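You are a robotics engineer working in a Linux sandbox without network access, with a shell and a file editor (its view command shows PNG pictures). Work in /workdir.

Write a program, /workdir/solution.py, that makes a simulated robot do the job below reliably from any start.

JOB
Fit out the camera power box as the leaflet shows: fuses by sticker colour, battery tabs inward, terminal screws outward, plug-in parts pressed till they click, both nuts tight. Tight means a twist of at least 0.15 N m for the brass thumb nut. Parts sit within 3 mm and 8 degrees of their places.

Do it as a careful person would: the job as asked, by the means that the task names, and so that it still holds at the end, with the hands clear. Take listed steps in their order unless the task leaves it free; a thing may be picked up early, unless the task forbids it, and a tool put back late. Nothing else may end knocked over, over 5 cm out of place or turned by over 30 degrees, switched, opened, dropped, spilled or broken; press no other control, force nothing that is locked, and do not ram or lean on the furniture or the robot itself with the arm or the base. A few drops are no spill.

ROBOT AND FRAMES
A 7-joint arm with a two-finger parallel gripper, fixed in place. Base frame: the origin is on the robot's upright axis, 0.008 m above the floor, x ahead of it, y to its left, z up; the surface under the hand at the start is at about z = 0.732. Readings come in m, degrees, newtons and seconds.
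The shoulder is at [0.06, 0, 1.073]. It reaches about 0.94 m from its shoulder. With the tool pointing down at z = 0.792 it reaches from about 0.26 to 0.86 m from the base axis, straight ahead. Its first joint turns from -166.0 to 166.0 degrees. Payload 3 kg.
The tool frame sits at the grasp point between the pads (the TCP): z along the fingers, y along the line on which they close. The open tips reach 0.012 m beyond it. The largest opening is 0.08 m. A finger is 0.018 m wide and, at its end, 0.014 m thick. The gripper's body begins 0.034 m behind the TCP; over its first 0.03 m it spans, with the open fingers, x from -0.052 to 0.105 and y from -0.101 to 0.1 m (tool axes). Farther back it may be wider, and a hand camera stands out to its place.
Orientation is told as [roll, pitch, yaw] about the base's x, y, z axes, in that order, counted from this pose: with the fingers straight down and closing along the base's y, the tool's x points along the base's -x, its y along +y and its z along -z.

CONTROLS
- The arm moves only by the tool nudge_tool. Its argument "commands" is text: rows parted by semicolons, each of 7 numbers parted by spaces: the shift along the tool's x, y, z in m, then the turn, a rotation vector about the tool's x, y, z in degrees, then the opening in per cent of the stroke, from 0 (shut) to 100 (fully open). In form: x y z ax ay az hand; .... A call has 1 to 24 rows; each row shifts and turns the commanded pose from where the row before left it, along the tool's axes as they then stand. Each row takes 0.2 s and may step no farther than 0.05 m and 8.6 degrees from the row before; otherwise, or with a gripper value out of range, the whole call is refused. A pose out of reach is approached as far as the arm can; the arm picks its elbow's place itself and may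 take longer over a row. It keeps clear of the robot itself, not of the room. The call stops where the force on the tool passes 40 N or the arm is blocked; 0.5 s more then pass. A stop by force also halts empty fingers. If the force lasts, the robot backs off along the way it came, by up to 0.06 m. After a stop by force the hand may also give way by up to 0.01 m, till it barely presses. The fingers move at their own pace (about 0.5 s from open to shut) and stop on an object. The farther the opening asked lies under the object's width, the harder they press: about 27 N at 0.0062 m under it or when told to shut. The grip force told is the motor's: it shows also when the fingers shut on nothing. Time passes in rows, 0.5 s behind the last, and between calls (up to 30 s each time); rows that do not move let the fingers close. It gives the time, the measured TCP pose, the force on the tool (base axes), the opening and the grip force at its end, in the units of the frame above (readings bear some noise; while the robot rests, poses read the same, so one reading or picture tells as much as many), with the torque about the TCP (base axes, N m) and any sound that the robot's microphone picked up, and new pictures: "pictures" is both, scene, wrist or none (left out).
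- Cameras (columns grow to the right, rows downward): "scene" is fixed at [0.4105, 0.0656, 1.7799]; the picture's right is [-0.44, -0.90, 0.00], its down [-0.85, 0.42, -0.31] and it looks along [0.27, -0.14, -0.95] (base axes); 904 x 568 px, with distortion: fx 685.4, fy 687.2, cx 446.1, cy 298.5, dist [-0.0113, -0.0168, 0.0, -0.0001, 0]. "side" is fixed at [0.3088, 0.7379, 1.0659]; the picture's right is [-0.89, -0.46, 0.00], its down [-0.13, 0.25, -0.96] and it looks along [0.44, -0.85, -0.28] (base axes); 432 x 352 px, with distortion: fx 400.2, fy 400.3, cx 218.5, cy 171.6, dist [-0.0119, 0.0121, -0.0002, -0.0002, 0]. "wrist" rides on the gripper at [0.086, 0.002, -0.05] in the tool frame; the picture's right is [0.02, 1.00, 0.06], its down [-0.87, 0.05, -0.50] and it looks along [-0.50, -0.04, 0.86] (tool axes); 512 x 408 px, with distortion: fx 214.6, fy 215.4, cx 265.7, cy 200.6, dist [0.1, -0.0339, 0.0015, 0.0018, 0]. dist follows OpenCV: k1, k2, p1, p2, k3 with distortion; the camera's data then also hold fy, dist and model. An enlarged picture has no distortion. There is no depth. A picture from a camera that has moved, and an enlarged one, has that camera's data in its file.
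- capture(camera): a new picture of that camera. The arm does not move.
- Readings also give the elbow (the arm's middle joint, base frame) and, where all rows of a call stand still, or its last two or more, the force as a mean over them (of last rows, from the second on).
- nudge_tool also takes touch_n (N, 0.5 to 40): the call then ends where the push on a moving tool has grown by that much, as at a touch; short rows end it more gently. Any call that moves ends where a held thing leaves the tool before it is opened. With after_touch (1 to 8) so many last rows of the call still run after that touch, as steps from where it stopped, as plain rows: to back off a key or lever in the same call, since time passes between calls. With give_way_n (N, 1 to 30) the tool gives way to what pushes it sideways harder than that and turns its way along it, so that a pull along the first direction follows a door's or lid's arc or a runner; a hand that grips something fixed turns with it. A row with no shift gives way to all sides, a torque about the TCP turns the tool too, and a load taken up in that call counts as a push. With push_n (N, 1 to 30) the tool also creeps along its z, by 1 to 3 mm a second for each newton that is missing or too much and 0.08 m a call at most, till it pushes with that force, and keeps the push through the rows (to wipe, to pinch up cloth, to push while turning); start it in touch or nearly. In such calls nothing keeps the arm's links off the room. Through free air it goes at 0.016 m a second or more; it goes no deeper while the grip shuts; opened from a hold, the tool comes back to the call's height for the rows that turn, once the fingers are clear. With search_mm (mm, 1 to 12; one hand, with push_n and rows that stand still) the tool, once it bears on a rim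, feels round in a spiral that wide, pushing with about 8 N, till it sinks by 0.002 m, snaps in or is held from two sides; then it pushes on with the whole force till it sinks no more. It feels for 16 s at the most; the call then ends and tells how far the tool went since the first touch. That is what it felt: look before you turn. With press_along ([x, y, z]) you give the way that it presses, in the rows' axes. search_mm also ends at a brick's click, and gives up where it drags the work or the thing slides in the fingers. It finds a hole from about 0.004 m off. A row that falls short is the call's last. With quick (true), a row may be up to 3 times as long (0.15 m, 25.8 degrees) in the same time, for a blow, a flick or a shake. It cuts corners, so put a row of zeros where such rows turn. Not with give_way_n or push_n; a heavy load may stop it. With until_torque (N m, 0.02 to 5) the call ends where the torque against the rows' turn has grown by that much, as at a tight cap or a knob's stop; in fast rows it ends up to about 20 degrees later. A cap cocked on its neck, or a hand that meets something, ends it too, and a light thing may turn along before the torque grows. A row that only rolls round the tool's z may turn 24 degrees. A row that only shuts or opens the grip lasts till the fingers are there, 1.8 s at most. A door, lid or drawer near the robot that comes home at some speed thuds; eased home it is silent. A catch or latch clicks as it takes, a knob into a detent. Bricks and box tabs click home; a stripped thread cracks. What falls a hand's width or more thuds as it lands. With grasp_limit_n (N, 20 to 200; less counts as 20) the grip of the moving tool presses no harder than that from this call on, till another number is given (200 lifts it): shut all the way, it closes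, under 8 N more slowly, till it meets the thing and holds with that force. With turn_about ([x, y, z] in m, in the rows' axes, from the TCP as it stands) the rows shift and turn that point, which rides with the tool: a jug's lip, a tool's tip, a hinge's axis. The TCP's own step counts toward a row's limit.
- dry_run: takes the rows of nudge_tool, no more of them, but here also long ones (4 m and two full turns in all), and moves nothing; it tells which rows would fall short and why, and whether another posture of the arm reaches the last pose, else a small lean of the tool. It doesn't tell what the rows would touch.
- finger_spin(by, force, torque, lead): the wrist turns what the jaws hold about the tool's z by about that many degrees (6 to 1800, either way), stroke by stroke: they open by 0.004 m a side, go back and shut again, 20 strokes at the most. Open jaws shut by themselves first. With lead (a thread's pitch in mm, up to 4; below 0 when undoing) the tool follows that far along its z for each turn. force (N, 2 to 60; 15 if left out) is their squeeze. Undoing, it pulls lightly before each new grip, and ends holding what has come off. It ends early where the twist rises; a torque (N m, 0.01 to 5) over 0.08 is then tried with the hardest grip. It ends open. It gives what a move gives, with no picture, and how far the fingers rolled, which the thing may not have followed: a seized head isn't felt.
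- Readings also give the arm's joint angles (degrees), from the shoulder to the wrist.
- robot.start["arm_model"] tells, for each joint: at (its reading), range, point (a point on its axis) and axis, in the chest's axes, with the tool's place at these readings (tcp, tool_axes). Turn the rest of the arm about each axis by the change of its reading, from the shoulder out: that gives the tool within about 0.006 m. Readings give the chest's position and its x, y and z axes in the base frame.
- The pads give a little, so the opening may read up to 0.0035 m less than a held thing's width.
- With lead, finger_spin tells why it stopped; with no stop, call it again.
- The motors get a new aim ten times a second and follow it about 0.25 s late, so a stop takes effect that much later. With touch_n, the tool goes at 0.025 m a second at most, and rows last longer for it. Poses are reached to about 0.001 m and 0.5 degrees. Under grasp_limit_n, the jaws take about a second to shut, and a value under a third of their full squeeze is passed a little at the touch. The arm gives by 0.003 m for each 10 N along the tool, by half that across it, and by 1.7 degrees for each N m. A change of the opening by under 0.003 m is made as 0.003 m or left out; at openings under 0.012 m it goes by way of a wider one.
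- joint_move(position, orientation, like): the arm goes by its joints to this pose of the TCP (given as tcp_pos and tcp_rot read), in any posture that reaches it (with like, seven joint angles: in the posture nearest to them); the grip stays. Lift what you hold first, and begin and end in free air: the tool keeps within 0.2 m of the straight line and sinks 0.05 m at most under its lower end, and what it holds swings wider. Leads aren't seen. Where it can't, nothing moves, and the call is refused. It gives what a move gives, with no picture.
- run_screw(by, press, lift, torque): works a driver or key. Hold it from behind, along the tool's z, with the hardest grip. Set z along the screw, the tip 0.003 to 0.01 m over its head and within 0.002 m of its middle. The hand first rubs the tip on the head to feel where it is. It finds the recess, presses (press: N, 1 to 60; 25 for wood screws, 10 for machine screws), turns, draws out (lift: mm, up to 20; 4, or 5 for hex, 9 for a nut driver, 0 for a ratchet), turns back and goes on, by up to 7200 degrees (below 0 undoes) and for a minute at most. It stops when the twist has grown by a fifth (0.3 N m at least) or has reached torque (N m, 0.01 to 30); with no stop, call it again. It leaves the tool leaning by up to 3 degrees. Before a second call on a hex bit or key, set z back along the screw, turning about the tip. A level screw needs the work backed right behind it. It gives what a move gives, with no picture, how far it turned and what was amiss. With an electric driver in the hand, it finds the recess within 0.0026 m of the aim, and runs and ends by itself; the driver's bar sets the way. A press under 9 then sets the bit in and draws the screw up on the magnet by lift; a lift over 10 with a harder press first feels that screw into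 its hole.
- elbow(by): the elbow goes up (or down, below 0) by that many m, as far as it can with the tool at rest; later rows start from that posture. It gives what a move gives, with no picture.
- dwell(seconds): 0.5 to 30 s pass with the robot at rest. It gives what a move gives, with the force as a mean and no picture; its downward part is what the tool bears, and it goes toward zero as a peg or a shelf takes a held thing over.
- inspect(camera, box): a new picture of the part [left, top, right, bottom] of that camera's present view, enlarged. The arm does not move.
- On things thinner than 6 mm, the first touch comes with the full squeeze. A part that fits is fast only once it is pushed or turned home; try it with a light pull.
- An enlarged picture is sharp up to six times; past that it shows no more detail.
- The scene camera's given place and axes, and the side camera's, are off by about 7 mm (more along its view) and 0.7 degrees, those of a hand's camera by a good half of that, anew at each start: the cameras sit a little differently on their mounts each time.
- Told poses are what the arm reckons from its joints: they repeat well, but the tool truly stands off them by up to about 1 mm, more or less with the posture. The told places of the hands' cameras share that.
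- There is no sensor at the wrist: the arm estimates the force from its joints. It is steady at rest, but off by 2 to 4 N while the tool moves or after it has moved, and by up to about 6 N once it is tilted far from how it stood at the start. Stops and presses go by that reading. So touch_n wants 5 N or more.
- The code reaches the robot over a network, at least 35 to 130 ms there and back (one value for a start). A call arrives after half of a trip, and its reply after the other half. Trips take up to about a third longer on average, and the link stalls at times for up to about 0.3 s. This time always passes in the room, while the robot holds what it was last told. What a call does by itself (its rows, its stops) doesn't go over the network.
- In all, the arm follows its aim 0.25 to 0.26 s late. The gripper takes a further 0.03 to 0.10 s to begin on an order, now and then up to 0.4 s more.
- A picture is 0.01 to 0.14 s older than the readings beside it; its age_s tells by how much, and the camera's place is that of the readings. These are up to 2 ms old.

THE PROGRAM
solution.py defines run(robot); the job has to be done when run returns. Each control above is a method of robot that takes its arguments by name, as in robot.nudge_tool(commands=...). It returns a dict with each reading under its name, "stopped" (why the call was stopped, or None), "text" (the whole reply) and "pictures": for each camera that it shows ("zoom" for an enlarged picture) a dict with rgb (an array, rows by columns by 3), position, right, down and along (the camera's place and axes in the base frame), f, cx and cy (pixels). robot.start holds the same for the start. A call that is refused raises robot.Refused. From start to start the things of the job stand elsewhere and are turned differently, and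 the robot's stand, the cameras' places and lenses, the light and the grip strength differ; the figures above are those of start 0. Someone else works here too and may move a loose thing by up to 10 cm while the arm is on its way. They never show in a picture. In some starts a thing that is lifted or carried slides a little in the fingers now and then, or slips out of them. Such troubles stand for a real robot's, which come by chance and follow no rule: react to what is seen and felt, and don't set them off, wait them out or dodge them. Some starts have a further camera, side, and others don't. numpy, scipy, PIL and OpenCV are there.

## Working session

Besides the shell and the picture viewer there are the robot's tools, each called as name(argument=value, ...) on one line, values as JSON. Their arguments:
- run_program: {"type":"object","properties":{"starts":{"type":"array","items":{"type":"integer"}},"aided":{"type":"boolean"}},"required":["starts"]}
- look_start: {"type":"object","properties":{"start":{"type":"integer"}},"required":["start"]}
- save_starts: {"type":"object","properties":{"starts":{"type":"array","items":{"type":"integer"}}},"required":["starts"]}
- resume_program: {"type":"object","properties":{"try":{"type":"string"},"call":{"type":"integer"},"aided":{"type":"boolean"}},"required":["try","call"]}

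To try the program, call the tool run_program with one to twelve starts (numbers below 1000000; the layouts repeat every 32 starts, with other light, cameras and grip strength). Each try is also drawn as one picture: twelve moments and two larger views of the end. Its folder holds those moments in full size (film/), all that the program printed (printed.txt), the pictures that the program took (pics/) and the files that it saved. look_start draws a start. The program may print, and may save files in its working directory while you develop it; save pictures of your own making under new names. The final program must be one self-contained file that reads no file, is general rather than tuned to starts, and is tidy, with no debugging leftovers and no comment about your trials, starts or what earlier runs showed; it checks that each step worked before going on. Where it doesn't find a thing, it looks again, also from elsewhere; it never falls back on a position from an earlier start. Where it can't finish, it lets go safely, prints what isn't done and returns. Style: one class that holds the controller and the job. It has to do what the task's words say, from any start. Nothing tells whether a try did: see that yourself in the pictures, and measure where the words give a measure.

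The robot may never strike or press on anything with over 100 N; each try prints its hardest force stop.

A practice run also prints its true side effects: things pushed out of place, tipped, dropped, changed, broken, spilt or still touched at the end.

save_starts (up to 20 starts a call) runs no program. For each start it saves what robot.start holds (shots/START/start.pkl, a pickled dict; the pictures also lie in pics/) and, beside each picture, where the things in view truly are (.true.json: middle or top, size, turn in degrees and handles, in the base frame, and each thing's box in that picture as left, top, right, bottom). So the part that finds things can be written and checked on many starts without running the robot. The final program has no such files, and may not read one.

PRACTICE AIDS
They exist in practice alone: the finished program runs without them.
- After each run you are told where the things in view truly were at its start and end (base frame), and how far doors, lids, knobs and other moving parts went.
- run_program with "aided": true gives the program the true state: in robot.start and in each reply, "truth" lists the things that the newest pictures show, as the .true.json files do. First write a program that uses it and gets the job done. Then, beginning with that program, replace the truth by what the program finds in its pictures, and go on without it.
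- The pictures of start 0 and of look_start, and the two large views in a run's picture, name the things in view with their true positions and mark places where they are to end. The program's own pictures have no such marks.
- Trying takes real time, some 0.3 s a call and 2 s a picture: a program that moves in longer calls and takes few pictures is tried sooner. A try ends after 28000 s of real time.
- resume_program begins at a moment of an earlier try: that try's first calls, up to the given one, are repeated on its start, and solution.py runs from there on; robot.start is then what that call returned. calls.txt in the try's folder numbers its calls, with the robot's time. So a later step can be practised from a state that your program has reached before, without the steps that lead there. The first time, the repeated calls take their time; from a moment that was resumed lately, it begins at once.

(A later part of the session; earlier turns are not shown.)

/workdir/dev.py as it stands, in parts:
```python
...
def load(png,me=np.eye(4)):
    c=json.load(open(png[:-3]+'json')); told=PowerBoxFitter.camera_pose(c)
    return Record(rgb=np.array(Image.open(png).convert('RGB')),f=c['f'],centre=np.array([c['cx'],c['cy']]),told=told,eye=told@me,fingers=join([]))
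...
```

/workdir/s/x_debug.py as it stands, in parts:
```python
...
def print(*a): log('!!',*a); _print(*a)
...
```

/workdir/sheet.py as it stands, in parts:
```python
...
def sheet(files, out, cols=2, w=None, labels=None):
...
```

```bash
cd /workdir && cat s/40_search.py s/50_plan.py
```

```text
    # -------------------------------------------------------------------------- keeping track of the parts

    def note(self, kind, frame, fitted=False):
        frame = min(frame @ kind.alike, key=lambda variant: round(angle(upmost(variant), Z)))
        self.parts.append(Part(kind, frame, moved(frame, kind.blocks), fitted))
        return self.parts[-1]

    def missing(self):
        wanted = Counter(step.kind.name for step in self.steps) - Counter(part.kind.name for part in self.parts)
        return [self.kinds[name] for name in wanted]

    def study(self, point, kinds, attempt=0, hints=()):
        """Look closely at a place and note the part of one of these kinds that lies there, if any."""
        size = max(kind.half.max() for kind in kinds)
        distance, width = (165, 110) if size < 12.5 else (165, 140) if size < 30 else (200, 220)
        views = self.look_at(point, distance, width, attempt=attempt)
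        fits = [(*self.locate(views, kind, point, hints), kind) for kind in kinds if views]
        frame, score, kind = max(fits, key=lambda fit: fit[1], default=(None, 0, None))
        return self.note(kind, frame) if score > (0.5 if attempt < 2 else 0.44) else None

    def in_work_area(self, points):
        x, y, z = apply(inv(self.box), points).T / self.scale
        at_leaflet, in_bin = (y > 215) & (x > -200) & (x < 290), (x > 490) & (y > 10)
        return (np.abs(x) < 680) & (y > -400) & (y < 330) & (z < 100) & ~at_leaflet & ~in_bin

    def surface_behind(self, view, point):
        """Where the line of sight through a point comes to rest on something."""
        points = np.array([on_level(view, project(view, point), height)
                           for height in self.in_box(0, 0, np.arange(108, TABLE + 4, -4))[:, 2]])
        return points[max(0, np.sum(~hidden(points - 4 * Z, view.eye[:3, 3], self.obstacles())) - 1)]

    def outlines(self, view, kind, least):
        """The likeliest places of a large part in a wide picture; it stands out from the mat by its lack of colour."""
        frames = self.guesses_by_lines([view], kind)
        frames = frames[self.in_work_area(frames[:, :3, 3])]
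        if not len(frames):
            return []
        frames = refine([view], frames, kind.core, (8, 5, 3, 2), np.eye(6)[:, [0, 1, 5]])
        mat, box = (silhouette(view, self.on_site(b)) for b in (block(*MAT_AREA, MAT, MAT), block(*BOX_AREA, MAT, RIM)))
        share = sample(mat & ~box & self.colour_mask(view, 'grey'), project(view, inner_points(kind, frames))).mean(1)
        scores = edge_support([view], frames, kind.edges, tolerance=2.5) * (1 + 2 * np.minimum(share, 0.6))
        places = []
        while len(places) < 2 and scores.max() > least:
            places.append(frames[scores.argmax(), :3, 3])
            scores[norm(frames[:, :3, 3] - places[-1]) < 50] = 0
        return places

    def traces(self, view, attempt):
        """Places in a wide picture where missing parts may lie, each with the kinds that it may be."""
        large = [kind for kind in self.missing() if kind.large]
        for kind in large[::-1]:
            yield from ((point, large) for point in self.outlines(view, kind, 0.35 if attempt else 0.7))
        printed = {'green': [block(x, y, width, depth, 0, top) for x, y, width, depth, top in SOCKETS['terminal']]}
        for x, kind in zip(COLUMNS, self.stickers):
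            printed.setdefault(kind.colour, []).append(block(x, 0, *STICKER, -1, 0))
        for colour in ('amber', 'green', 'purple', 'red'):
            kinds = [kind for kind in self.missing() if kind.colour == colour]
            mask = self.unexplained(view, colour, 2, [self.on_site(join(printed.get(colour, [])))])
            for blob in blobs(view, mask, self.box[2, 3] - 8) if kinds else ():
                ends = [np.append((blob.centre[:2] + end) / 2, blob.centre[2]) for end in blob.hull]
                for point in [blob.centre] + (ends if blob.sides[1] > 50 else []):
                    point = self.surface_behind(view, point)
                    if 40 < blob.area < 4000 and self.in_work_area(point):
                        yield point, kinds

    def has_gone(self, view, part):
        """Whether a picture shows that the part is no longer where it was."""
        covers = self.obstacles()
        seen = self.spots_seen([view], part.frame, part.kind.spots, part.kind.colour, self.obstacles([part]))
        if len(seen) < 4 or not in_picture(view, project(view, corners(part.blocks))).all():
            return False
        return seen.mean() < 0.25 or part.kind.large and edge_support([view], part.frame[None], part.kind.edges, [covers]) < 0.3

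    def search(self, near, thorough=False):
        """Sweep the work area, starting near a point, till all parts are accounted for."""
        for attempt, spots in enumerate((SURVEY, SURVEY + OUTSKIRTS, SURVEY)):
            tried = []
            for spot in sorted((self.in_box(x, y, MAT) for x, y in spots), key=lambda spot: norm(spot - near)):
                if not self.missing() and not (thorough and attempt == 0):
                    return
                for view in self.look_at(spot, 320, 520, (0,), attempt):
                    self.parts = [part for part in self.parts if part.fitted or not self.has_gone(view, part)]
                    while self.follow_trace(view, tried, attempt):
                        pass

    def follow_trace(self, view, tried, attempt):
        """Study the next place that the picture points to; returns whether there was one."""
        for point, kinds in self.traces(view, attempt):
            group, radius = ('large', 35) if kinds[0].large else (kinds[0].colour, 10)
            if not any(group == other and norm(point - place) < radius for place, other in tried):
                if not self.study(point, kinds, attempt):
                    tried.append((point, group))
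                return True
        return False

    def look_again(self, part):
        """The part as it lies now."""
        self.parts.remove(part)
        for attempt in range(2):
            found = self.study(part.frame[:3, 3], [part.kind], attempt, [part.frame])
            if found:
                found.set_out = part.set_out
                return found
        raise RuntimeError(f'the {part.kind.name} is no longer where it was')

    # -------------------------------------------------------------------------- planning a move

    def grip_attitudes(self, part, askew):
        """Tool axes that close on two opposite faces of the part, or else askew to them, each with its cost."""
        up, closings = upmost(part.frame), []
        for axis in (part.frame @ part.kind.alike)[:, :3, :3].swapaxes(1, 2).reshape(-1, 3):
            if abs(axis @ up) < 0.05 and all(abs(axis @ other) < 0.99 for other in closings):
                closings += [axis, -axis]
        yaws = (0,) if part.kind.large or len(closings) > 4 else (0, 15, -15, 30, -30, 45)
        skews = list(itertools.product(yaws, (0, 8, -8, 16, -16, 22, -22, 27, -27, 31, -31, 36, -36)[:13 if part.kind.large else 7]))[1:] if askew else [(0, 0)]
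        tilts = (-28, -14, 0, 14, 28) if askew else (-40, -36, -32, -24, -16, -8, 0, 8, 16, 24, 35, 45, 48, 50, 52, 55, 58)
        for closing, (yaw, roll), tilt in itertools.product(closings, skews, tilts):
            square = np.column_stack([np.cross(closing, -up), closing, -up])
            axes = square @ rot(Z * yaw) @ rot(X * roll) @ rot(Y * tilt)
            if axes[2, 2] < -0.5:
                yield axes, 0.004 * abs(tilt) + 0.006 * abs(yaw) + 0.02 * abs(roll)

    def grips(self, part, askew):
        """Ways to take the part with enough of the pads on it and the hand within reach."""
        kind, up, middle = part.kind, upmost(part.frame), part.frame[:3, 3]
        hull = apply(part.frame, kind.hull) - middle
        top, height = (hull @ up).max(), np.ptp(hull @ up)
        depths = [*(height - np.array([0.7, 1.4, 2.4])), 5, 7, 9, 11, 14, 19]
        depths = np.array([depth for depth in depths if 2 < depth < min(20, height - 0.6)])[::2 if askew else 1]
        rows = []
        for axes, cost in self.grip_attitudes(part, askew):
            closing, sideways = axes[:, 1], unit(np.cross(up, axes[:, 1]))
            width, inward = np.ptp(hull @ closing), np.cross(closing, sideways)
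            inward *= -np.sign(inward @ up)
            if width > 71:
                continue
            pad = PAD @ axes.T
            over_tip = pad @ up - (corners(hand_blocks(width + 4)[:2]) @ axes.T @ up).min()
            sunk = over_tip < np.maximum(depths, over_tip.min() + 1)[:, None]
            slides = np.array([0, 0.25, -0.25, 0.5, -0.5, 0.8, -0.8] + ([] if kind.large or askew else [1.2, -1.2]))
            slides = slides * (kind.half @ np.abs(sideways @ part.frame[:3, :3]))
            along = slides - (sunk @ pad @ sideways / sunk.sum(1))[:, None]
            deep = (top - depths + over_tip[0] - pad[0] @ up) / (inward @ up)
            places = (along[..., None] * sideways + deep[:, None, None] * inward).reshape(-1, 3)
            on_part = (np.abs((places[:, None] + pad) @ part.frame[:3, :3]) < kind.half).all(-1)
            area = on_part.mean(1) * 17.5 * 19
            lever = np.abs((places + on_part @ pad / np.maximum(on_part.sum(1), 1)[:, None]) @ sideways)
            face = min(300, 4 * kind.half.prod() / (kind.half @ np.abs(closing @ part.frame[:3, :3])))
            merit = np.sqrt(np.minimum(area / face, 0.8)) - 0.025 * lever - cost
            places = places + middle + closing * ((hull @ closing).max() - width / 2)
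            rows += [(pose(places[i], axes), width, lever[i], merit[i]) for i in np.flatnonzero(area > 0.17 * face)]
        rows = np.array(rows, [('tool', float, (4, 4)), ('width', float), ('lever', float), ('merit', float)])
        return rows[reachable(rows['tool'])]

    def room_for(self, tools, widths, obstacles):
        """For each tool pose, a merit for the room around the hand (-inf without any) and the opening to use."""
        hands = np.repeat(join([hand_blocks(0), hand_blocks(7)[:4]])[None], len(tools), 0)
        hands[:, :, 1, 3] += np.sign(hands[:, :, 1, 3]) * (widths[:, None] / 2 + 1.7)
        spare = clearance(moved(tools, hands), obstacles, 6.0) - (0.5, 0.5, 1, 1, 1, 2, 1.2, 4, 1, 0.5, 0.5, 1, 1)
        wide = spare[:, 9:].min(1, initial=6) > 0
        merit = 0.2 * wide + 0.1 * spare[:, :2].min(1, initial=2) + 0.05 * spare[:, 2:7].min(1, initial=3)
        merit += 0.05 * np.minimum(spare[:, 8], 3)
        for mishap in self.mishaps:
            merit -= 0.5 * (norm((tools - mishap)[:, :3, 3]) < 25) * (np.abs(tools - mishap)[:, :3, :3].max((1, 2)) < 0.3)
        return np.where(spare[:, :9].min(1, initial=6) > 0, merit, -np.inf), widths + np.where(wide, 8.5, 3.6)

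    def turns_needed(self, kind, frame):
        """How many quarter turns between the fingers it takes to get the part upright."""
        up = max((variant[2, :3] for variant in frame @ kind.alike), key=lambda axis: axis[2])
        if abs(up[2]) > 0.7:
            return 0 if up[2] > 0 else 2
        return 1 if np.ptp(kind.hull @ unit(np.cross(up, Z))) < 71 else 2

    def free_spots(self, part, parking):
        """Two places on the bare table in front of the mat, with room to work on the part or only to park it."""
        near, pull, spacing = (self.in_box(300, -180, TABLE), 1, 50) if parking else (part.frame[:3, 3], 0.1, 140)
        spots = self.in_box(np.arange(-330, 400, 30), np.array([[-180], [-210], [-240]]), TABLE).reshape(-1, 3)
        cost = pull * norm(spots - near) + np.abs(norm((spots - SHOULDER)[:, :2]) - 530)
        for other in self.loose_parts():
            if other is not part:
                cost += 5 * np.maximum(0, spacing + other.kind.half.max() - norm(spots - other.frame[:3, 3]))
        first = spots[cost.argmin()]
        return [first, spots[(cost + 1000 * (norm(spots - first) < 100)).argmin()]]

    def table_places(self, kind, spots, turns, tips=(0,)):
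        """Steady poses on the table from which that many turns are still to go, each with its merit."""
        places = []
        for rank, spot in enumerate(spots):
            for axes in rot(Z * bearing(spot - SHOULDER)) @ CUBE_TURNS:
                sizes = np.ptp(kind.hull @ axes[2])
                flat = kind.shape in ('fuse', 'strap')
                if self.turns_needed(kind, pose(axes=axes)) != turns or flat and sizes > 9:
                    continue
                foot_inward = axes[:, 2] @ unit((spot - SHOULDER) * (1, 1, 0))
                if foot_inward > -0.5:
                    for tipped in (rot(axis * tip) @ axes for tip in tips for axis in axes.T[:3 if tip else 1]):
                        lowest = (kind.hull @ tipped[2]).min()
                        places.append((pose(spot - Z * lowest, tipped), 0.3 * foot_inward - 0.2 * rank))
        return places

    def holder_places(self, kind):
        """Poses of a fuse that stands in a holder, upright or leaning a little."""
        foot = pose(Z * kind.half[2])
        return [(self.box @ pose(np.array([x, y, rim]) * self.scale, rot(Z * yaw) @ rot(X * lean)) @ foot, -0.02 * abs(lean))
                for x, y, _, _, rim in SOCKETS['fuse holder'] for yaw in (90, -90) for lean in (0, 4, -4, 8, -8)]

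    def best_pair(self, kind, frame, grips, places, obstacles):
        """The best of these grips on a part and of these places for it, or None if none go together."""
        best, in_part = None, inv(frame) @ grips['tool']
        for place, merit in sorted(places, key=lambda entry: -entry[1]) if len(grips) else ():
            tools = place @ in_part
            merits = grips['merit'] + merit - 0.004 * angle(tools[:, :3, 2], -Z)
            chosen = np.flatnonzero((tools[:, 2, 2] < -0.5) & (merits + 0.7 > (best.merit if best else -np.inf)))
            chosen = chosen[reachable(tools[chosen])]
            if len(chosen):
                room, openings = self.room_for(tools[chosen], grips['width'][chosen], obstacles)
                room += merits[chosen] - 0.0002 * np.abs(heading(tools[chosen])[1] - heading(grips['tool'][chosen])[1])
                if room.max() > (best.merit if best else -np.inf):
                    best = Record(index=chosen[room.argmax()], place=place, merit=room.max(), release=openings[room.argmax()])
        return best

    def plan(self, part, step=None, ignore=()):
        """The move that brings the part nearest to its seat: into it, upright, or to a free spot of the table."""
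        kind, obstacles = part.kind, self.obstacles([part, *ignore])
        spots = self.free_spots(part, step is None)
        in_the_way = join(other.blocks for other in self.loose_parts() if other not in (part, *ignore))
        rests = [self.table_places(kind, spots, turns) for turns in range(3)]
        for askew in (False, True):
            grips = self.grips(part, askew)
            room, openings = self.room_for(grips['tool'], grips['width'], join([obstacles, self.keep_out]))
            room[clearance(moved(grips['tool'], hand_blocks(0)[4:]), part.blocks).min(1, initial=9) < 1] = -np.inf
            grips['merit'] += room
            grips, openings = grips[room > -np.inf], openings[room > -np.inf]
            every = np.ones(len(grips), bool)
            stages = [('table', places, every) for places in rests]
            if askew or not step:
                stages = [('table', sum(rests, []), every)]
            else:
                closing, along = (inv(part.frame) @ grips['tool'])[:, :3, 1:3].transpose(2, 0, 1)
                straight = (np.abs(along[:, 2]) > 0.98) & (grips['lever'] < max(1.5, 0.3 * kind.half[0] * kind.large))
                if kind.shape == 'nut':
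                    straight &= np.abs(along[:, 2]) > 0.999
                if kind.shape == 'terminal':
                    straight &= np.abs(closing[:, 0]) > 0.9
                if kind.shape == 'fuse':
                    straight &= np.abs(closing[:, 1]) > 0.9
                    stages.insert(0, ('holder', self.holder_places(kind), every))
                stages.insert(0, ('seat', [(seat, 0) for seat in step.seat @ kind.alike], straight))
            if kind.shape in ('fuse', 'strap'):
                stages.append(('table', self.table_places(kind, spots, int(kind.shape == 'fuse'), (55, -55)), every))
            for goal, places, usable in stages:
                places = [entry for entry in places if clearance(moved(entry[0], kind.blocks), in_the_way).min() > 0.5]
                move = self.best_pair(kind, part.frame, grips[usable], places, join([obstacles, self.keep_out]))
                if move:
                    grip = grips[usable][move.index]
                    return Record(goal=goal, tool=grip['tool'], width=grip['width'], opening=openings[usable][move.index],
                                  askew=askew, place=move.place, release=move.release)
        return None
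```

```bash
cd /workdir && cat s/60_handle.py s/80_job.py s/99_tail.py s/x_debug.py; cat mk; cat dev.py
```

```text
    # -------------------------------------------------------------------------- handling

    def lose_hold(self):
        name, self.held = self.held.kind.name, None
        raise RuntimeError(f'the {name} slipped out of the fingers')

    def pick(self, part, move):
        closing = move.tool[:3, 1]
        upward = unit(Z - closing * closing[2])
        depth = corners(part.blocks)[:, 2].max() - corners(moved(move.tool, hand_blocks(move.opening)[:2]))[:, 2].min()
        self.rise()
        self.opening = move.opening
        self.line_up(shifted(move.tool, upward * (depth + 3)), 0.08 * (move.opening - move.width))
        if self.creep(move.tool) > 1.5:
            self.mishaps.append(move.tool)
            raise RuntimeError(f'the fingers did not get round the {part.kind.name}')
        in_hand, planned = inv(self.tool) @ part.frame, inv(move.tool) @ part.frame
        self.set_fingers(0)
        if self.gap < 2 or not move.askew and abs(self.gap + 1 - move.width) > 2.5:
            self.mishaps.append(move.tool)
            raise RuntimeError(f'the fingers did not take the {part.kind.name}')
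        in_hand[1, 3] = planned[1, 3]
        in_hand[:3, :3] = rot(swing(in_hand[:3, :3] @ planned[1, :3], Y)) @ in_hand[:3, :3]
        self.parts.remove(part)
        self.held = Record(kind=part.kind, frame=in_hand)
        self.move(shifted(self.aim, 6 * Z), 3)

    def check_hold(self):
        """Measure how the part sits between the pads."""
        kind, expected = self.held.kind, self.tool @ self.held.frame
        self.photograph(expected[:3, 3], 25 + 3 * kind.half.max())

    def let_go(self, opening):
        """Open the fingers where they are and draw them up; returns the part as it should now lie."""
        part, self.held = self.note(self.held.kind, self.tool @ self.held.frame), None
        self.set_fingers(max(opening, self.gap + 3.2))
        self.rise()
        return part

    def set_down(self, place):
        target = place @ inv(self.held.frame)
        self.travel(target)
        self.check_hold()
        self.creep(shifted(place @ inv(self.held.frame), -0.7 * Z))

    def feel_in(self, place, entry, touch):
        """Lower the part into an opening, trying round about till it goes in; returns whether it did."""
        target = place @ inv(self.held.frame)
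        for x, y in TRIALS:
            trial = shifted(target, levelled(place)[:3, :3] @ (x, y, 0))
            if (x, y) == (0, 0):
                self.line_up(shifted(trial, Z * (entry + 3)))
            else:
                self.run_path([shifted(self.aim, 2 * Z), shifted(trial, Z * (entry + 2))])
            self.creep(shifted(trial, -0.8 * Z), 1.5, touch)
            if self.tool[2, 3] - target[2, 3] < 1.8:
                return True
        return False

    def press(self, force, travel):
        """Push straight down, giving way to the sides, till a click; returns whether there was one."""
        self.sounds, rest, lowest = '', self.force, self.tool[2, 3] - travel
        self.creep(shifted(self.aim, -travel * Z), 2, 6)
        for _ in range(20):
            push = self.force - rest
            if 'snap' in self.sounds or push[2] > force or self.tool[2, 3] < lowest:
                break
            sideways = 0.08 * (push - push.clip(-1.5, 1.5)) * (1, 1, 0)
            if self.follow(between(self.aim, shifted(self.aim, sideways - Z * np.clip((force - push[2]) / 5, 1, 2.5)), 1.3)):
                break
        self.follow(between(self.aim, shifted(self.tool, -0.5 * Z), 4))
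        return 'snap' in self.sounds

    def plug_in(self, step, place):
        """Push the part into its socket; returns whether it went in, and whether it clicked."""
        for x, y in TRIALS[:5]:
            target = shifted(place @ inv(self.held.frame), place[:3, :3] @ (x, y, 0))
            self.line_up(shifted(target, Z * (step.entry + 3)))
            clicked = self.press(26, step.entry + 5)
            if clicked or self.tool[2, 3] - target[2, 3] < step.entry - 3:
                return True, clicked
            self.rise()
            self.check_hold()
        return False, False

    def press_home(self, step):
        """Press on the top of a part that stands in its socket with the shut fingers."""
        top = apply(step.seat, Z * (step.kind.half[2] + step.entry + 15))
        tools = np.array([pose(top, tool_axes(bearing(self.box[:3, 1]) + yaw)) for yaw in (0, 90, -90)])
        self.rise()
        self.opening = 1.0
        self.line_up(tools[reachable(tools).argmax()], 0.5)
        clicked = self.press(32, step.entry + 5)
        self.rise()
        return clicked

    def spin(self, turn):
        """Turn the nut between the fingers; returns whether it has become tight."""
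        reply = self.read(self.robot.finger_spin(by=turn, force=15, torque=NUT_TORQUE, lead=1.0))
        self.aim, self.opening = self.tool.copy(), self.gap
        return 'torque asked' in reply['text']

    def start_nut(self, step, place):
        """Set the nut on its stud and run it down, but not so far that it tips the strap."""
        if not self.feel_in(shifted(place, 6 * Z), step.entry - 6, 6):
            return False
        self.held = None
        self.spin(1700)
        return True

    def tighten(self, step):
        self.rise()
        self.opening = 32.0
        self.line_up(pose(step.seat[:3, 3] + 8 * Z, tool_axes(bearing(step.seat[:3, 3] - SHOULDER) + 45)))
        tight = any(self.spin(800) for _ in range(3))
        self.rise()
        if not tight:
            raise RuntimeError('a nut did not become tight')

    # -------------------------------------------------------------------------- the job

    def list_steps(self):
        """The leaflet's steps in order, each with its part's seat and how far above that the way in begins."""
        def step(kind, x, y, bottom, rim, clicks=False, yaw=0):
            seat = self.box @ pose(np.array([x, y, bottom]) * self.scale - Z * kind.hull[:, 2].min(), rot(Z * yaw))
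            return Record(kind=kind, seat=seat, entry=(rim - bottom) * self.scale, clicks=clicks, done=False)

        def plugs(kinds, bottom, clicks=True, yaw=0):
            return [step(kind, x, y, bottom, rim, clicks, yaw) for kind, (x, y, _, _, rim) in zip(kinds, SOCKETS[kinds[0].shape])]

        kinds = self.kinds
        return [plugs([kinds['supply']], FLOOR), plugs([kinds['battery']], FLOOR, False),
                [step(kinds['strap'], *np.mean(STUDS, 0), 41.3, STUD_TOP)],
                [step(kinds['nut'], x, y, 49.4, STUD_TOP) for x, y in STUDS], plugs([kinds['relay']], 0),
                plugs(self.stickers, 3.1, yaw=90), plugs([kinds['terminal']] * 6, 0.9)]

    def in_seat(self, part, step, up=2.0):
        errors = inv(step.seat) @ part.frame @ part.kind.alike
        turned = angle(errors[0, :3, 2], Z) if part.kind.shape == 'nut' else norm(rotvec(errors)).min()
        return norm(errors[0, :2, 3]) < 2.2 and -2.2 < errors[0, 2, 3] < up and turned < 6.5

    def install(self, step, move):
        """Bring the held part into its seat and check it there."""
        self.travel(move.place @ inv(self.held.frame))
        self.check_hold()
        clicked = False
        if step.clicks:
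            entered, clicked = self.plug_in(step, move.place)
        elif step.kind.shape == 'nut':
            entered = self.start_nut(step, move.place)
        else:
            entered = self.feel_in(move.place, step.entry, 9)
        if not entered:
            raise RuntimeError(f'the {step.kind.name} did not go in')
        part = self.let_go(move.release) if self.held else self.note(step.kind, step.seat)
        if step.clicks and not clicked:
            clicked = self.press_home(step)
        part = self.look_again(part)
        step.done = part.fitted = self.in_seat(part, step, 4 if step.kind.shape == 'nut' else 2.2)
        return part

    def carry_out(self, part, move, step=None):
        """Make a planned move; returns the part as it is seen afterwards."""
        self.pick(part, move)
        if move.goal == 'seat':
            return self.install(step, move)
        if move.goal == 'holder':
            self.travel(move.place @ inv(self.held.frame))
            self.check_hold()
            if not self.feel_in(move.place, 6, 6):
                raise RuntimeError('the fuse did not go into the holder')
        else:
            self.set_down(move.place)
        placed = self.let_go(move.release)
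        placed.set_out = part.set_out + 1 if step else 0
        return self.look_again(placed)

    def helps(self, part, move):
        return move is not None and (move.goal != 'table' or not part.set_out or
                                     self.turns_needed(part.kind, move.place) < self.turns_needed(part.kind, part.frame))

    def make_way(self, part, step, depth=2):
        """Park one of the loose parts that hinder this one; returns whether that was possible."""
        others = [other for other in self.loose_parts() if other is not part]
        move = self.plan(part, step, others)
        if move is None or step and not self.helps(part, move):
            return False
        tools = np.array([move.tool, move.place @ inv(part.frame) @ move.tool])
        bodies = join([*moved(tools, hand_blocks(move.opening)), moved(move.place, part.kind.blocks)])
        for other in others:
            if clearance(bodies, other.blocks).min() < 3:
                other = self.look_again(other)
                aside = self.plan(other)
                if aside:
                    self.carry_out(other, aside)
                if aside or depth and self.make_way(other, None, depth - 1):
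                    return True
        return False

    def advance(self, steps):
        """Take the part that is nearest to being fitted, and move it on for as long as that helps."""
        waiting = {step.kind.name: step for step in reversed(steps) if not step.done}
        parts = sorted((part for part in self.loose_parts() if part.kind.name in waiting),
                       key=lambda part: (self.turns_needed(part.kind, part.frame), -part.set_out))
        part = next((part for part in parts if self.helps(part, self.plan(part, waiting[part.kind.name]))), None)
        if part:
            part, step = self.look_again(part), waiting[part.kind.name]
            for _ in range(4):
                move = None if step.done else self.plan(part, step)
                if not self.helps(part, move):
                    break
                part = self.carry_out(part, move, step)
        elif not any(self.make_way(part, waiting[part.kind.name]) for part in parts):
            for part in parts:
                part.set_out = 0
            raise RuntimeError(f'no way was found to take the {" or the ".join(waiting)}')

    def put_aside(self):
        """Lay what the hand still holds on the table."""
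        part = Part(self.held.kind, self.tool @ self.held.frame, join([]), False)
        spot = self.free_spots(part, False)[0]
        lean = heading(self.tool)[0]
        axes = rot(-lean) @ self.tool[:3, :3]
        bodies = moved(pose(axes=axes), join([hand_blocks(self.gap), moved(self.held.frame, part.kind.blocks)]))
        target = pose(spot - Z * corners(bodies)[:, 2].min(), axes)
        self.travel(target)
        self.creep(shifted(target, -Z))
        self.let_go(self.gap + 16)

    def recover(self):
        """Get the hand empty and clear, and bring the picture of the parts up to date."""
        place = self.tool[:3, 3]
        if self.held:
            self.put_aside()
        if self.opening < self.gap - 1:
            self.set_fingers(self.gap + 4)
        self.rise()
        self.opening = 80.0
        self.search(place, thorough=True)

    def persist(self, action, finished, tries):
        """Repeat an action till it is finished, recovering after each failure; returns whether it was."""
        troubled = False
        for _ in range(tries):
            try:
                if troubled:
                    self.recover()
                troubled = False
                action()
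            except (RuntimeError, self.robot.Refused) as trouble:
                print(f'Trying again: {trouble}')
                troubled = True
            if finished():
                return True
        return False

    def run(self):
        self.measure_box()
        groups = self.list_steps()
        self.steps = sum(groups, [])
        self.search(self.in_box(400, 100, 0))
        for steps in groups:
            self.persist(lambda: self.advance(steps), lambda: all(step.done for step in steps), 6 + 4 * len(steps))
            if steps[0].kind.shape == 'nut':
                for step in (steps[1], steps[0], steps[1]):
                    self.tighten(step)

def run(robot):
    PowerBoxFitter(robot).run()


import pickle, time, re, traceback
np.set_printoptions(precision=1, suppress=True, linewidth=200)
_log=open('log.txt','w')
NAME={'terminal':'terminal block','battery':'stand-by battery','strap':'battery strap','supply':'supply module'}
class Spy:
    def __init__(s,r): s.r=r; s.start=r.start; s.Refused=r.Refused; s.truth=[]; s.n=0; s.t=0
    def __getattr__(s,n):
        def f(**k):
            d=getattr(s.r,n)(**k); s.n+=1; s.t=d.get('time_s',s.t)
            if n=='inspect': s.truth=d.get('truth') or []
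            for l in d['text'].split('\n'):
                if n!='inspect' and l.split(':')[0] not in ('mean force','time_s','tcp_pos','tcp_rot','force','torque','finger_gap','gripper_force','joint angles','elbow','chest position','chest axes','stops so far') and 'joints allow' not in l and 'as much as was asked' not in l and n!='elbow': log('    >>',l[:170])
            if n=='finger_spin': log('    spin',d['torque'],d['force'])
            return d
        return f
SPY=None
def log(*a): _print('%d'%SPY.n,*a,file=_log,flush=True)
_print=print
def print(*a): log('!!',*a); _print(*a)
class Debug(PowerBoxFitter):
    def b(j,p): return (apply(inv(j.box),p)/j.scale).round()
    def err(j,kind,frame):
        T=[t for t in SPY.truth if t['name']==NAME.get(kind.name,kind.name)]
        c=apply(frame,(kind.hull.max(0)+kind.hull.min(0))/2)
        if not T: return None
        t=min(T,key=lambda t:norm(np.array(t['centre'])*1000-c)); return np.array(t['centre'])*1000-c,t['yaw'],t['tilt']
    def dump(j,tag,**k):
        vs=[Record(**{a:b for a,b in v.__dict__.items() if a not in('tree','masks','points')}) for v in k.pop('views',[])]
        pickle.dump(dict(views=vs,box=j.box,scale=j.scale,me=j.mount_error,mount=j.mount,lens=j.lens if not vs else None,cast=j.cast,tool=j.tool,aim=j.aim,gap=j.gap,opening=j.opening,truth=SPY.truth,done=[s.done for s in j.steps],stickers=[s.name for s in j.stickers],parts=[(p.kind.name,p.frame,p.fitted,p.set_out) for p in j.parts],**k),open('%04d_%s.pkl'%(SPY.n,tag),'wb'))
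    def locate(j,views,kind,point,hints=()):
        r=super().locate(views,kind,point,hints); j.sc.append('%s %.2f'%(kind.name,r[1])); j.views=views; j.best=max(j.best,r[1]); return r
    def study(j,point,kinds,attempt=0,hints=()):
        j.sc=[]; j.views=[]; j.best=0; p=super().study(point,kinds,attempt,hints)
        if p: j.parts.remove(p)
        if j.best<0.62: j.dump('study',views=j.views,point=point,kinds=[k.name for k in kinds],hints=hints)
        if p: j.parts.append(p)
        x=''
        if p:
            x='up %s'%p.frame[2,:3].round(2).tolist()
            if len(hints): x+=' moved %s %.0f'%((p.frame-hints[0])[:3,3]@j.box[:3,:3],norm(rotvec(inv(hints[0])@p.frame@p.kind.alike)).min())
            e=j.err(p.kind,p.frame)
            if e and norm(e[0])>2: x+=' TRUTH-OFF %s'%e[0]
        log('  study',j.b(point),*j.sc,x); return p
    def search(j,near,thorough=False):
        log('search'); super().search(near,thorough); log('search end, missing',[k.name for k in j.missing()])
    def advance(j,steps):
        j.dump('state'); super().advance(steps)
    def carry_out(j,part,m,step=None):
        f=lambda T:'t%.0f/r%.0f'%(np.degrees(np.arctan2(T[2,0],-T[2,2])),np.degrees(np.arcsin(T[2,1])))
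        g=inv(part.frame)@m.tool
        log('MOVE',part.kind.name,j.b(part.frame[:3,3]),'%s%s%s %s>%s c%s o%.0f,%.0f'%(m.goal,'*' if m.askew else '','' if step else ' PARK',f(m.tool),f(m.place@g),'xyz'[np.abs(g[:3,1]).argmax()],m.opening-m.width,m.release-m.width),j.b(m.place[:3,3]),'t=%.0f'%SPY.t)
        return super().carry_out(part,m,step)
    def check_hold(j):
        j.pics=[]; h=j.held.frame.copy(); k=j.held.kind
        try: return super().check_hold()
        finally:
            e=j.err(k,j.tool@h); j.dump('hold',views=j.pics,kind=k.name,held=h)
            log('  hold gap %.1f'%j.gap,'true',e and (e[0]@j.tool[:3,:3],e[2]),'seen',j.held and ((j.held.frame-h)[:3,3],rotvec(j.held.frame@inv(h))[1].round(1)),getattr(j,'note_',''))
    def photograph(j,*a):
        v=super().photograph(*a); j.pics=getattr(j,'pics',[])[-3:]+[v]; return v
    def feel_in(j,place,entry,touch):
        n=SPY.n; T=place@inv(j.held.frame); r=super().feel_in(place,entry,touch); log('  feel_in',r,'calls',SPY.n-n,(j.tool-T)[:3,3]@j.box[:3,:3],j.force); return r
    def follow(j,*a,**k):
        r=super().follow(*a,**k)
        if getattr(j,'tr',None) is not None: j.tr.append((j.tool[2,3],j.force))
        return r
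    def press(j,force,travel):
        j.tr=[]; z=j.tool[2,3]-travel+2; f=j.force
        try: r=super().press(force,travel); return r
        finally: log('  press',' '.join('%.1f:%.0f/%.0f'%(a-z,(b-f)[2],norm((b-f)[:2])) for a,b in j.tr)); j.tr=None
    def install(j,step,move):
        p=super().install(step,move); e=inv(step.seat)@p.frame@p.kind.alike
        log('  DONE' if step.done else '  NOT SEATED',p.kind.name,e[0,:3,3],norm(rotvec(e)).min().round(1)); return p
def run(robot):
    global SPY
    SPY=Spy(robot); j=Debug(SPY); t0=time.time(); c0=time.process_time()
    try: j.run()
    except Exception: log('!! CRASH',traceback.format_exc())
    j.dump('end'); log('END done',sum(s.done for s in j.steps),'scale %.3f'%j.scale,'sim %.0f real %.0f cpu %.0f'%(SPY.t,time.time()-t0,time.process_time()-c0))
#!/bin/bash
cd /workdir
if [ "$1" = final ]; then cat s/[0-9]*.py > solution.py; else cat s/[0-8]*.py s/x_debug.py $@ > solution.py; fi
python -c "import ast;ast.parse(open('solution.py').read())" && wc -l solution.py
import pickle,glob,json,time,sys,os
from PIL import Image
from sheet import sheet
src=''.join(open(f).read() for f in sorted(glob.glob('/workdir/s/[0-9]*.py')))
open('/workdir/lib.py','w').write(src)
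from lib import *
np.set_printoptions(precision=2, suppress=True, linewidth=200)
def load(png,me=np.eye(4)):
    c=json.load(open(png[:-3]+'json')); told=PowerBoxFitter.camera_pose(c)
    return Record(rgb=np.array(Image.open(png).convert('RGB')),f=c['f'],centre=np.array([c['cx'],c['cy']]),told=told,eye=told@me,fingers=join([]))
def data():
    for f in sorted(glob.glob('/workdir/runs/*/data.pkl')):
        D=pickle.load(open(f,'rb')); D['n']=int(f.split('start')[1].split('/')[0]); yield D
def job(D=None):
    j=PowerBoxFitter(Record(start=pickle.load(open('/workdir/shots/0/start.pkl','rb'))))
    if D: j.box,j.scale,j.mount_error,j.mount=D['box'],D['scale'],D['me'],D['mount']
    if D: j.kinds=kit(j.scale); j.read_colours(D['cal'][0]); j.fixtures=moved(j.box,scaled(fixture_blocks(),j.scale))
    return j
def dots(v,P,k=2,im=None,col=(255,0,255),r=1):
    if im is None: im=cv2.resize(v.rgb,None,fx=k,fy=k,interpolation=cv2.INTER_CUBIC)
    for u in ((project(v,P)+0.5)*k-0.5)*16:
        if np.abs(u).max()<1e6: cv2.circle(im,tuple(u.astype(int)),int(r*16),col,-1,cv2.LINE_AA,4)
    return im
def fulljob(D):
    j=job(D); j.steps=sum(j.list_steps(),[]); j.keep_out=moved(j.box,scaled(keep_out_blocks(),j.scale)); return j
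def describe(j,part,m):
    if m is None: return 'NONE'
    f=lambda T:'t%.0f/r%.0f'%(np.degrees(np.arctan2(T[2,0],-T[2,2])),np.degrees(np.arcsin(T[2,1])))
    g=inv(part.frame)@m.tool
    return '%s%s %s>%s c%s o%.0f,%.0f n%d'%(m.goal,'*' if m.askew else '',f(m.tool),f(m.place@g),'xyz'[np.abs(g[:3,1]).argmax()],m.opening-m.width,m.release-m.width,j.turns_needed(part.kind,m.place))+(' h%d'%round((-apply(inv(j.box),m.place[:3,3])[0]/j.scale-160)/37) if m.goal=='holder' else '')
```

```bash
cd /workdir && ls runs/018_start0 | head -30; ls runs/018_start0/film; ls runs/018_start0/*.png; cut -c1-190 runs/018_start0/log.txt | sed -n 1,130p | grep -v study | head -70
```

```text
0034_study.pkl
0117_state.pkl
0132_hold.pkl
0150_state.pkl
0162_hold.pkl
0174_state.pkl
0187_hold.pkl
0199_study.pkl
0203_study.pkl
0209_study.pkl
0214_study.pkl
0231_study.pkl
0235_study.pkl
0241_study.pkl
0245_study.pkl
0251_study.pkl
0255_study.pkl
0261_study.pkl
0267_study.pkl
0271_study.pkl
0277_study.pkl
0285_study.pkl
0310_study.pkl
0314_study.pkl
0320_study.pkl
0336_state.pkl
0348_state.pkl
0360_state.pkl
0372_state.pkl
0384_state.pkl
00_0s.png
01_55s.png
02_108s.png
03_177s.png
04_282s.png
05_438s.png
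06_772s.png
07_987s.png
08_1284s.png
09_1585s.png
10_1948s.png
11_2346s.png
runs/018_start0/film.png
20 search
117 search end, missing []
121 MOVE supply [-181.  163.    0.] seat t-0/r0>t-0/r-0 cy o8,4 [-48.  95.   4.] t=169
132   hold gap 48.9 true (array([-0.7, -0.5, -0.1]), 0) seen (array([0., 0., 0.]), np.float64(-0.0)) 
143     >> heard: snap
144   press 6.3:1/0 6.1:4/1 5.7:8/3 5.3:11/2 4.0:14/3 3.5:18/5 3.1:20/6 -0.2:15/3 -0.1:-0/3
150   DONE supply [0.  0.  0.5] 1.5
154 MOVE battery [351. 113.  12.] seat t-8/r0>t-8/r-0 cy o8,8 [112.  95.  15.] t=219
162   hold gap 41.4 true (array([ 0.8,  0.3, -0. ]), 0) seen (array([0., 0., 0.]), np.float64(0.0)) 
168   feel_in True calls 6 [-0.5  0.1  0.4] [ 0.3 -0.4  1.5]
174   DONE battery [ 0.5 -0.3  0.3] 1.7
180 MOVE strap [345.  -4.  -3.] seat t0/r3>t-0/r0 cy o8,8 [112.  95.  45.] t=260
187   hold gap 18.3 true (array([-0.5,  0.5, -0.7]), 2) seen (array([0., 0., 0.]), np.float64(0.0)) 
193   feel_in True calls 6 [-0.7  0.4  0.1] [-0.1  0.2  5.2]
203 !! Trying again: the strap is no longer where it was
203 search
336 search end, missing []
336 !! Trying again: no way was found to take the strap
336 search
348 search end, missing []
348 !! Trying again: no way was found to take the strap
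348 search
360 search end, missing []
360 !! Trying again: no way was found to take the strap
360 search
372 search end, missing []
372 !! Trying again: no way was found to take the strap
372 search
384 search end, missing []
384 !! Trying again: no way was found to take the strap
384 search
396 search end, missing []
396 !! Trying again: no way was found to take the strap
396 search
408 search end, missing []
408 !! Trying again: no way was found to take the strap
408 search
420 search end, missing []
420 !! Trying again: no way was found to take the strap
420 search
432 search end, missing []
432 !! Trying again: no way was found to take the strap
437 MOVE nut [ 420. -116.   -4.] seat t-1/r-0>t0/r0 cx o8,8 [51. 95. 60.] t=605
444   hold gap 22.5 true None seen (array([0., 0., 0.]), np.float64(-0.0)) 
448   feel_in True calls 4 [-0.1  0.2 -0.2] [0.4 0.7 3.7]
449     >> fingers rolled: 1120.0
449     >> strokes: 7
449     spin [0.15, -0.28, -0.17] [-0.4, -0.6, 3.0]
453   DONE nut [-0.1  0.   3.2] 2.9
457 MOVE nut [299. -85.  -4.] seat t-0/r0>t0/r-0 cx o8,8 [173.  95.  60.] t=696
464   hold gap 21.9 true None seen (array([0., 0., 0.]), np.float64(0.0)) 
467   feel_in True calls 3 [-0.1 -0.1 -0.6] [-0.2 -1.2  3.6]
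468     >> fingers rolled: 1070.0
468     >> strokes: 7
468     spin [-0.01, -0.3, 0.05] [-1.3, 0.0, 2.1]
472   DONE nut [-0.  -0.2  3.1] 11.6
475     >> fingers rolled: 800.0
475     >> strokes: 6
475     spin [0.14, -0.13, -0.02] [1.3, 0.1, 2.1]
476     >> fingers rolled: 264.0
476     >> strokes: 5
476     >> stopped: the twist at the wrist rose to the torque asked for
476     spin [0.28, -0.27, 0.03] [0.1, -0.1, 1.6]
480     >> fingers rolled: 800.0
480     >> strokes: 6
480     spin [0.39, -0.4, -0.02] [-1.9, -2.8, 2.7]
481     >> fingers rolled: 738.0
481     >> strokes: 8
481     spin [0.21, -0.03, -0.03] [0.9, -1.9, 1.8]
482     >> fingers rolled: 147.0
```

```bash
cd /workdir; cat sheet.py; df -h . | tail -1; du -sh runs
```

```text
import sys, numpy as np
from PIL import Image, ImageDraw
def sheet(files, out, cols=2, w=None, labels=None):
    ims=[Image.open(f).convert('RGB') if isinstance(f,str) else Image.fromarray(f) for f in files]
    if w: ims=[i.resize((w,int(i.height*w/i.width)), Image.LANCZOS) for i in ims]
    W=max(i.width for i in ims); H=max(i.height for i in ims)
    rows=(len(ims)+cols-1)//cols
    S=Image.new('RGB',(W*cols,H*rows))
    d=ImageDraw.Draw(S)
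    for k,i in enumerate(ims):
        S.paste(i,((k%cols)*W,(k//cols)*H))
        t=labels[k] if labels else (files[k][-40:] if isinstance(files[k],str) else str(k))
        d.text(((k%cols)*W+3,(k//cols)*H+3),t,fill=(255,255,0))
    S.save(out)
if __name__=='__main__':
    sheet(sys.argv[4:], sys.argv[1], int(sys.argv[2]), int(sys.argv[3]) or None)
/dev/vda        252G  2.8G   79G   4% /
1.1G	runs
```

View /workdir/runs/018_start0/film.png

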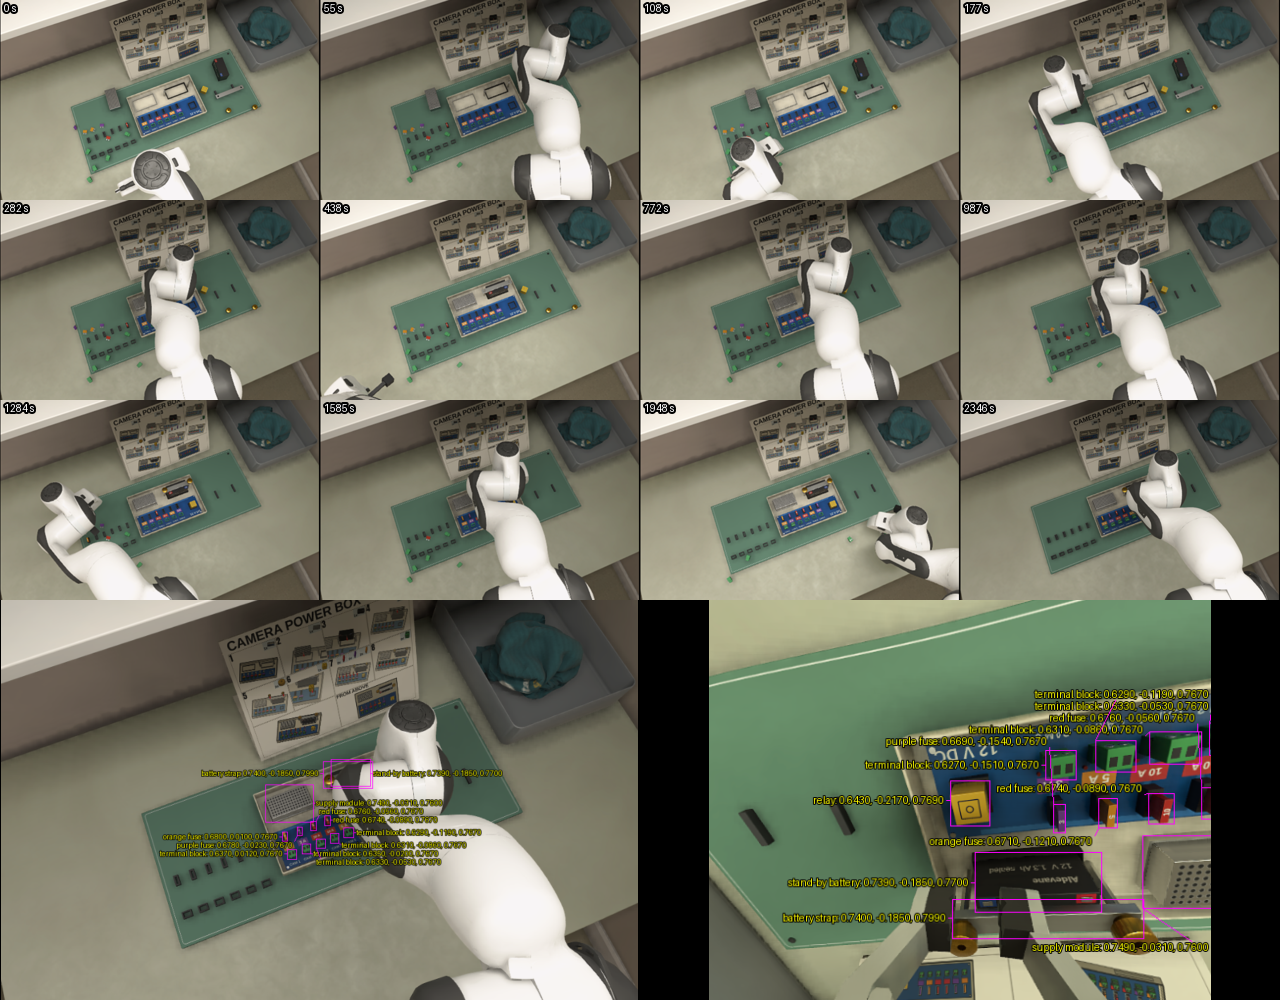

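```bash
cd /workdir && cut -c1-190 runs/018_start0/log.txt | sed -n 115,132p; ls runs/018_start0/*hold.pkl | wc -l; cat > h1.py <<'E'
from dev import *
fs=sorted(glob.glob(sys.argv[1]+'/*hold.pkl'))
ims=[];lab=[]
for f in fs:
    D=pickle.load(open(f,'rb')); ims.append(D['views'][-1].rgb); lab.append(f[-13:-9]+D['kind'])
sel=[int(a) for a in sys.argv[2:]] or range(len(ims))
print(list(enumerate(lab)))
sheet([ims[i] for i in sel],'t.png',4,400,[lab[i] for i in sel])
E
python h1.py runs/018_start0 0 1 2 3 5 6 7 8 18 21 22 25
```

```text
480     >> strokes: 6
480     spin [0.39, -0.4, -0.02] [-1.9, -2.8, 2.7]
481     >> fingers rolled: 738.0
481     >> strokes: 8
481     spin [0.21, -0.03, -0.03] [0.9, -1.9, 1.8]
482     >> fingers rolled: 147.0
482     >> strokes: 4
482     >> stopped: the twist at the wrist rose to the torque asked for
482     spin [0.08, -0.12, 0.22] [-0.5, -0.8, 2.8]
489     >> fingers rolled: 800.0
489     >> strokes: 6
489     spin [0.09, -0.29, 0.13] [-1.1, -0.7, 1.6]
490     >> fingers rolled: 800.0
490     >> strokes: 5
490     spin [0.14, -0.23, -0.03] [-0.7, -1.2, 2.8]
491     >> fingers rolled: 246.0
491     >> strokes: 4
491     >> stopped: the twist at the wrist rose to the torque asked for
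37
[(0, '0132supply'), (1, '0162battery'), (2, '0187strap'), (3, '0444nut'), (4, '0464nut'), (5, '0503relay'), (6, '0532red fuse'), (7, '0561orange fuse'), (8, '0577orange fuse'), (9, '0596orange fuse'), (10, '0627purple fuse'), (11, '0642purple fuse'), (12, '0658purple fuse'), (13, '0687purple fuse'), (14, '0708purple fuse'), (15, '0741orange fuse'), (16, '0756orange fuse'), (17, '0772orange fuse'), (18, '0804red fuse'), (19, '0822red fuse'), (20, '0845red fuse'), (21, '0877terminal'), (22, '0891terminal'), (23, '0922terminal'), (24, '0972terminal'), (25, '0986terminal'), (26, '1020terminal'), (27, '1035terminal'), (28, '1049terminal'), (29, '1106terminal'), (30, '1123terminal'), (31, '1152terminal'), (32, '1171terminal'), (33, '1186terminal'), (34, '1203terminal'), (35, '1247terminal'), (36, '1261terminal')]
```

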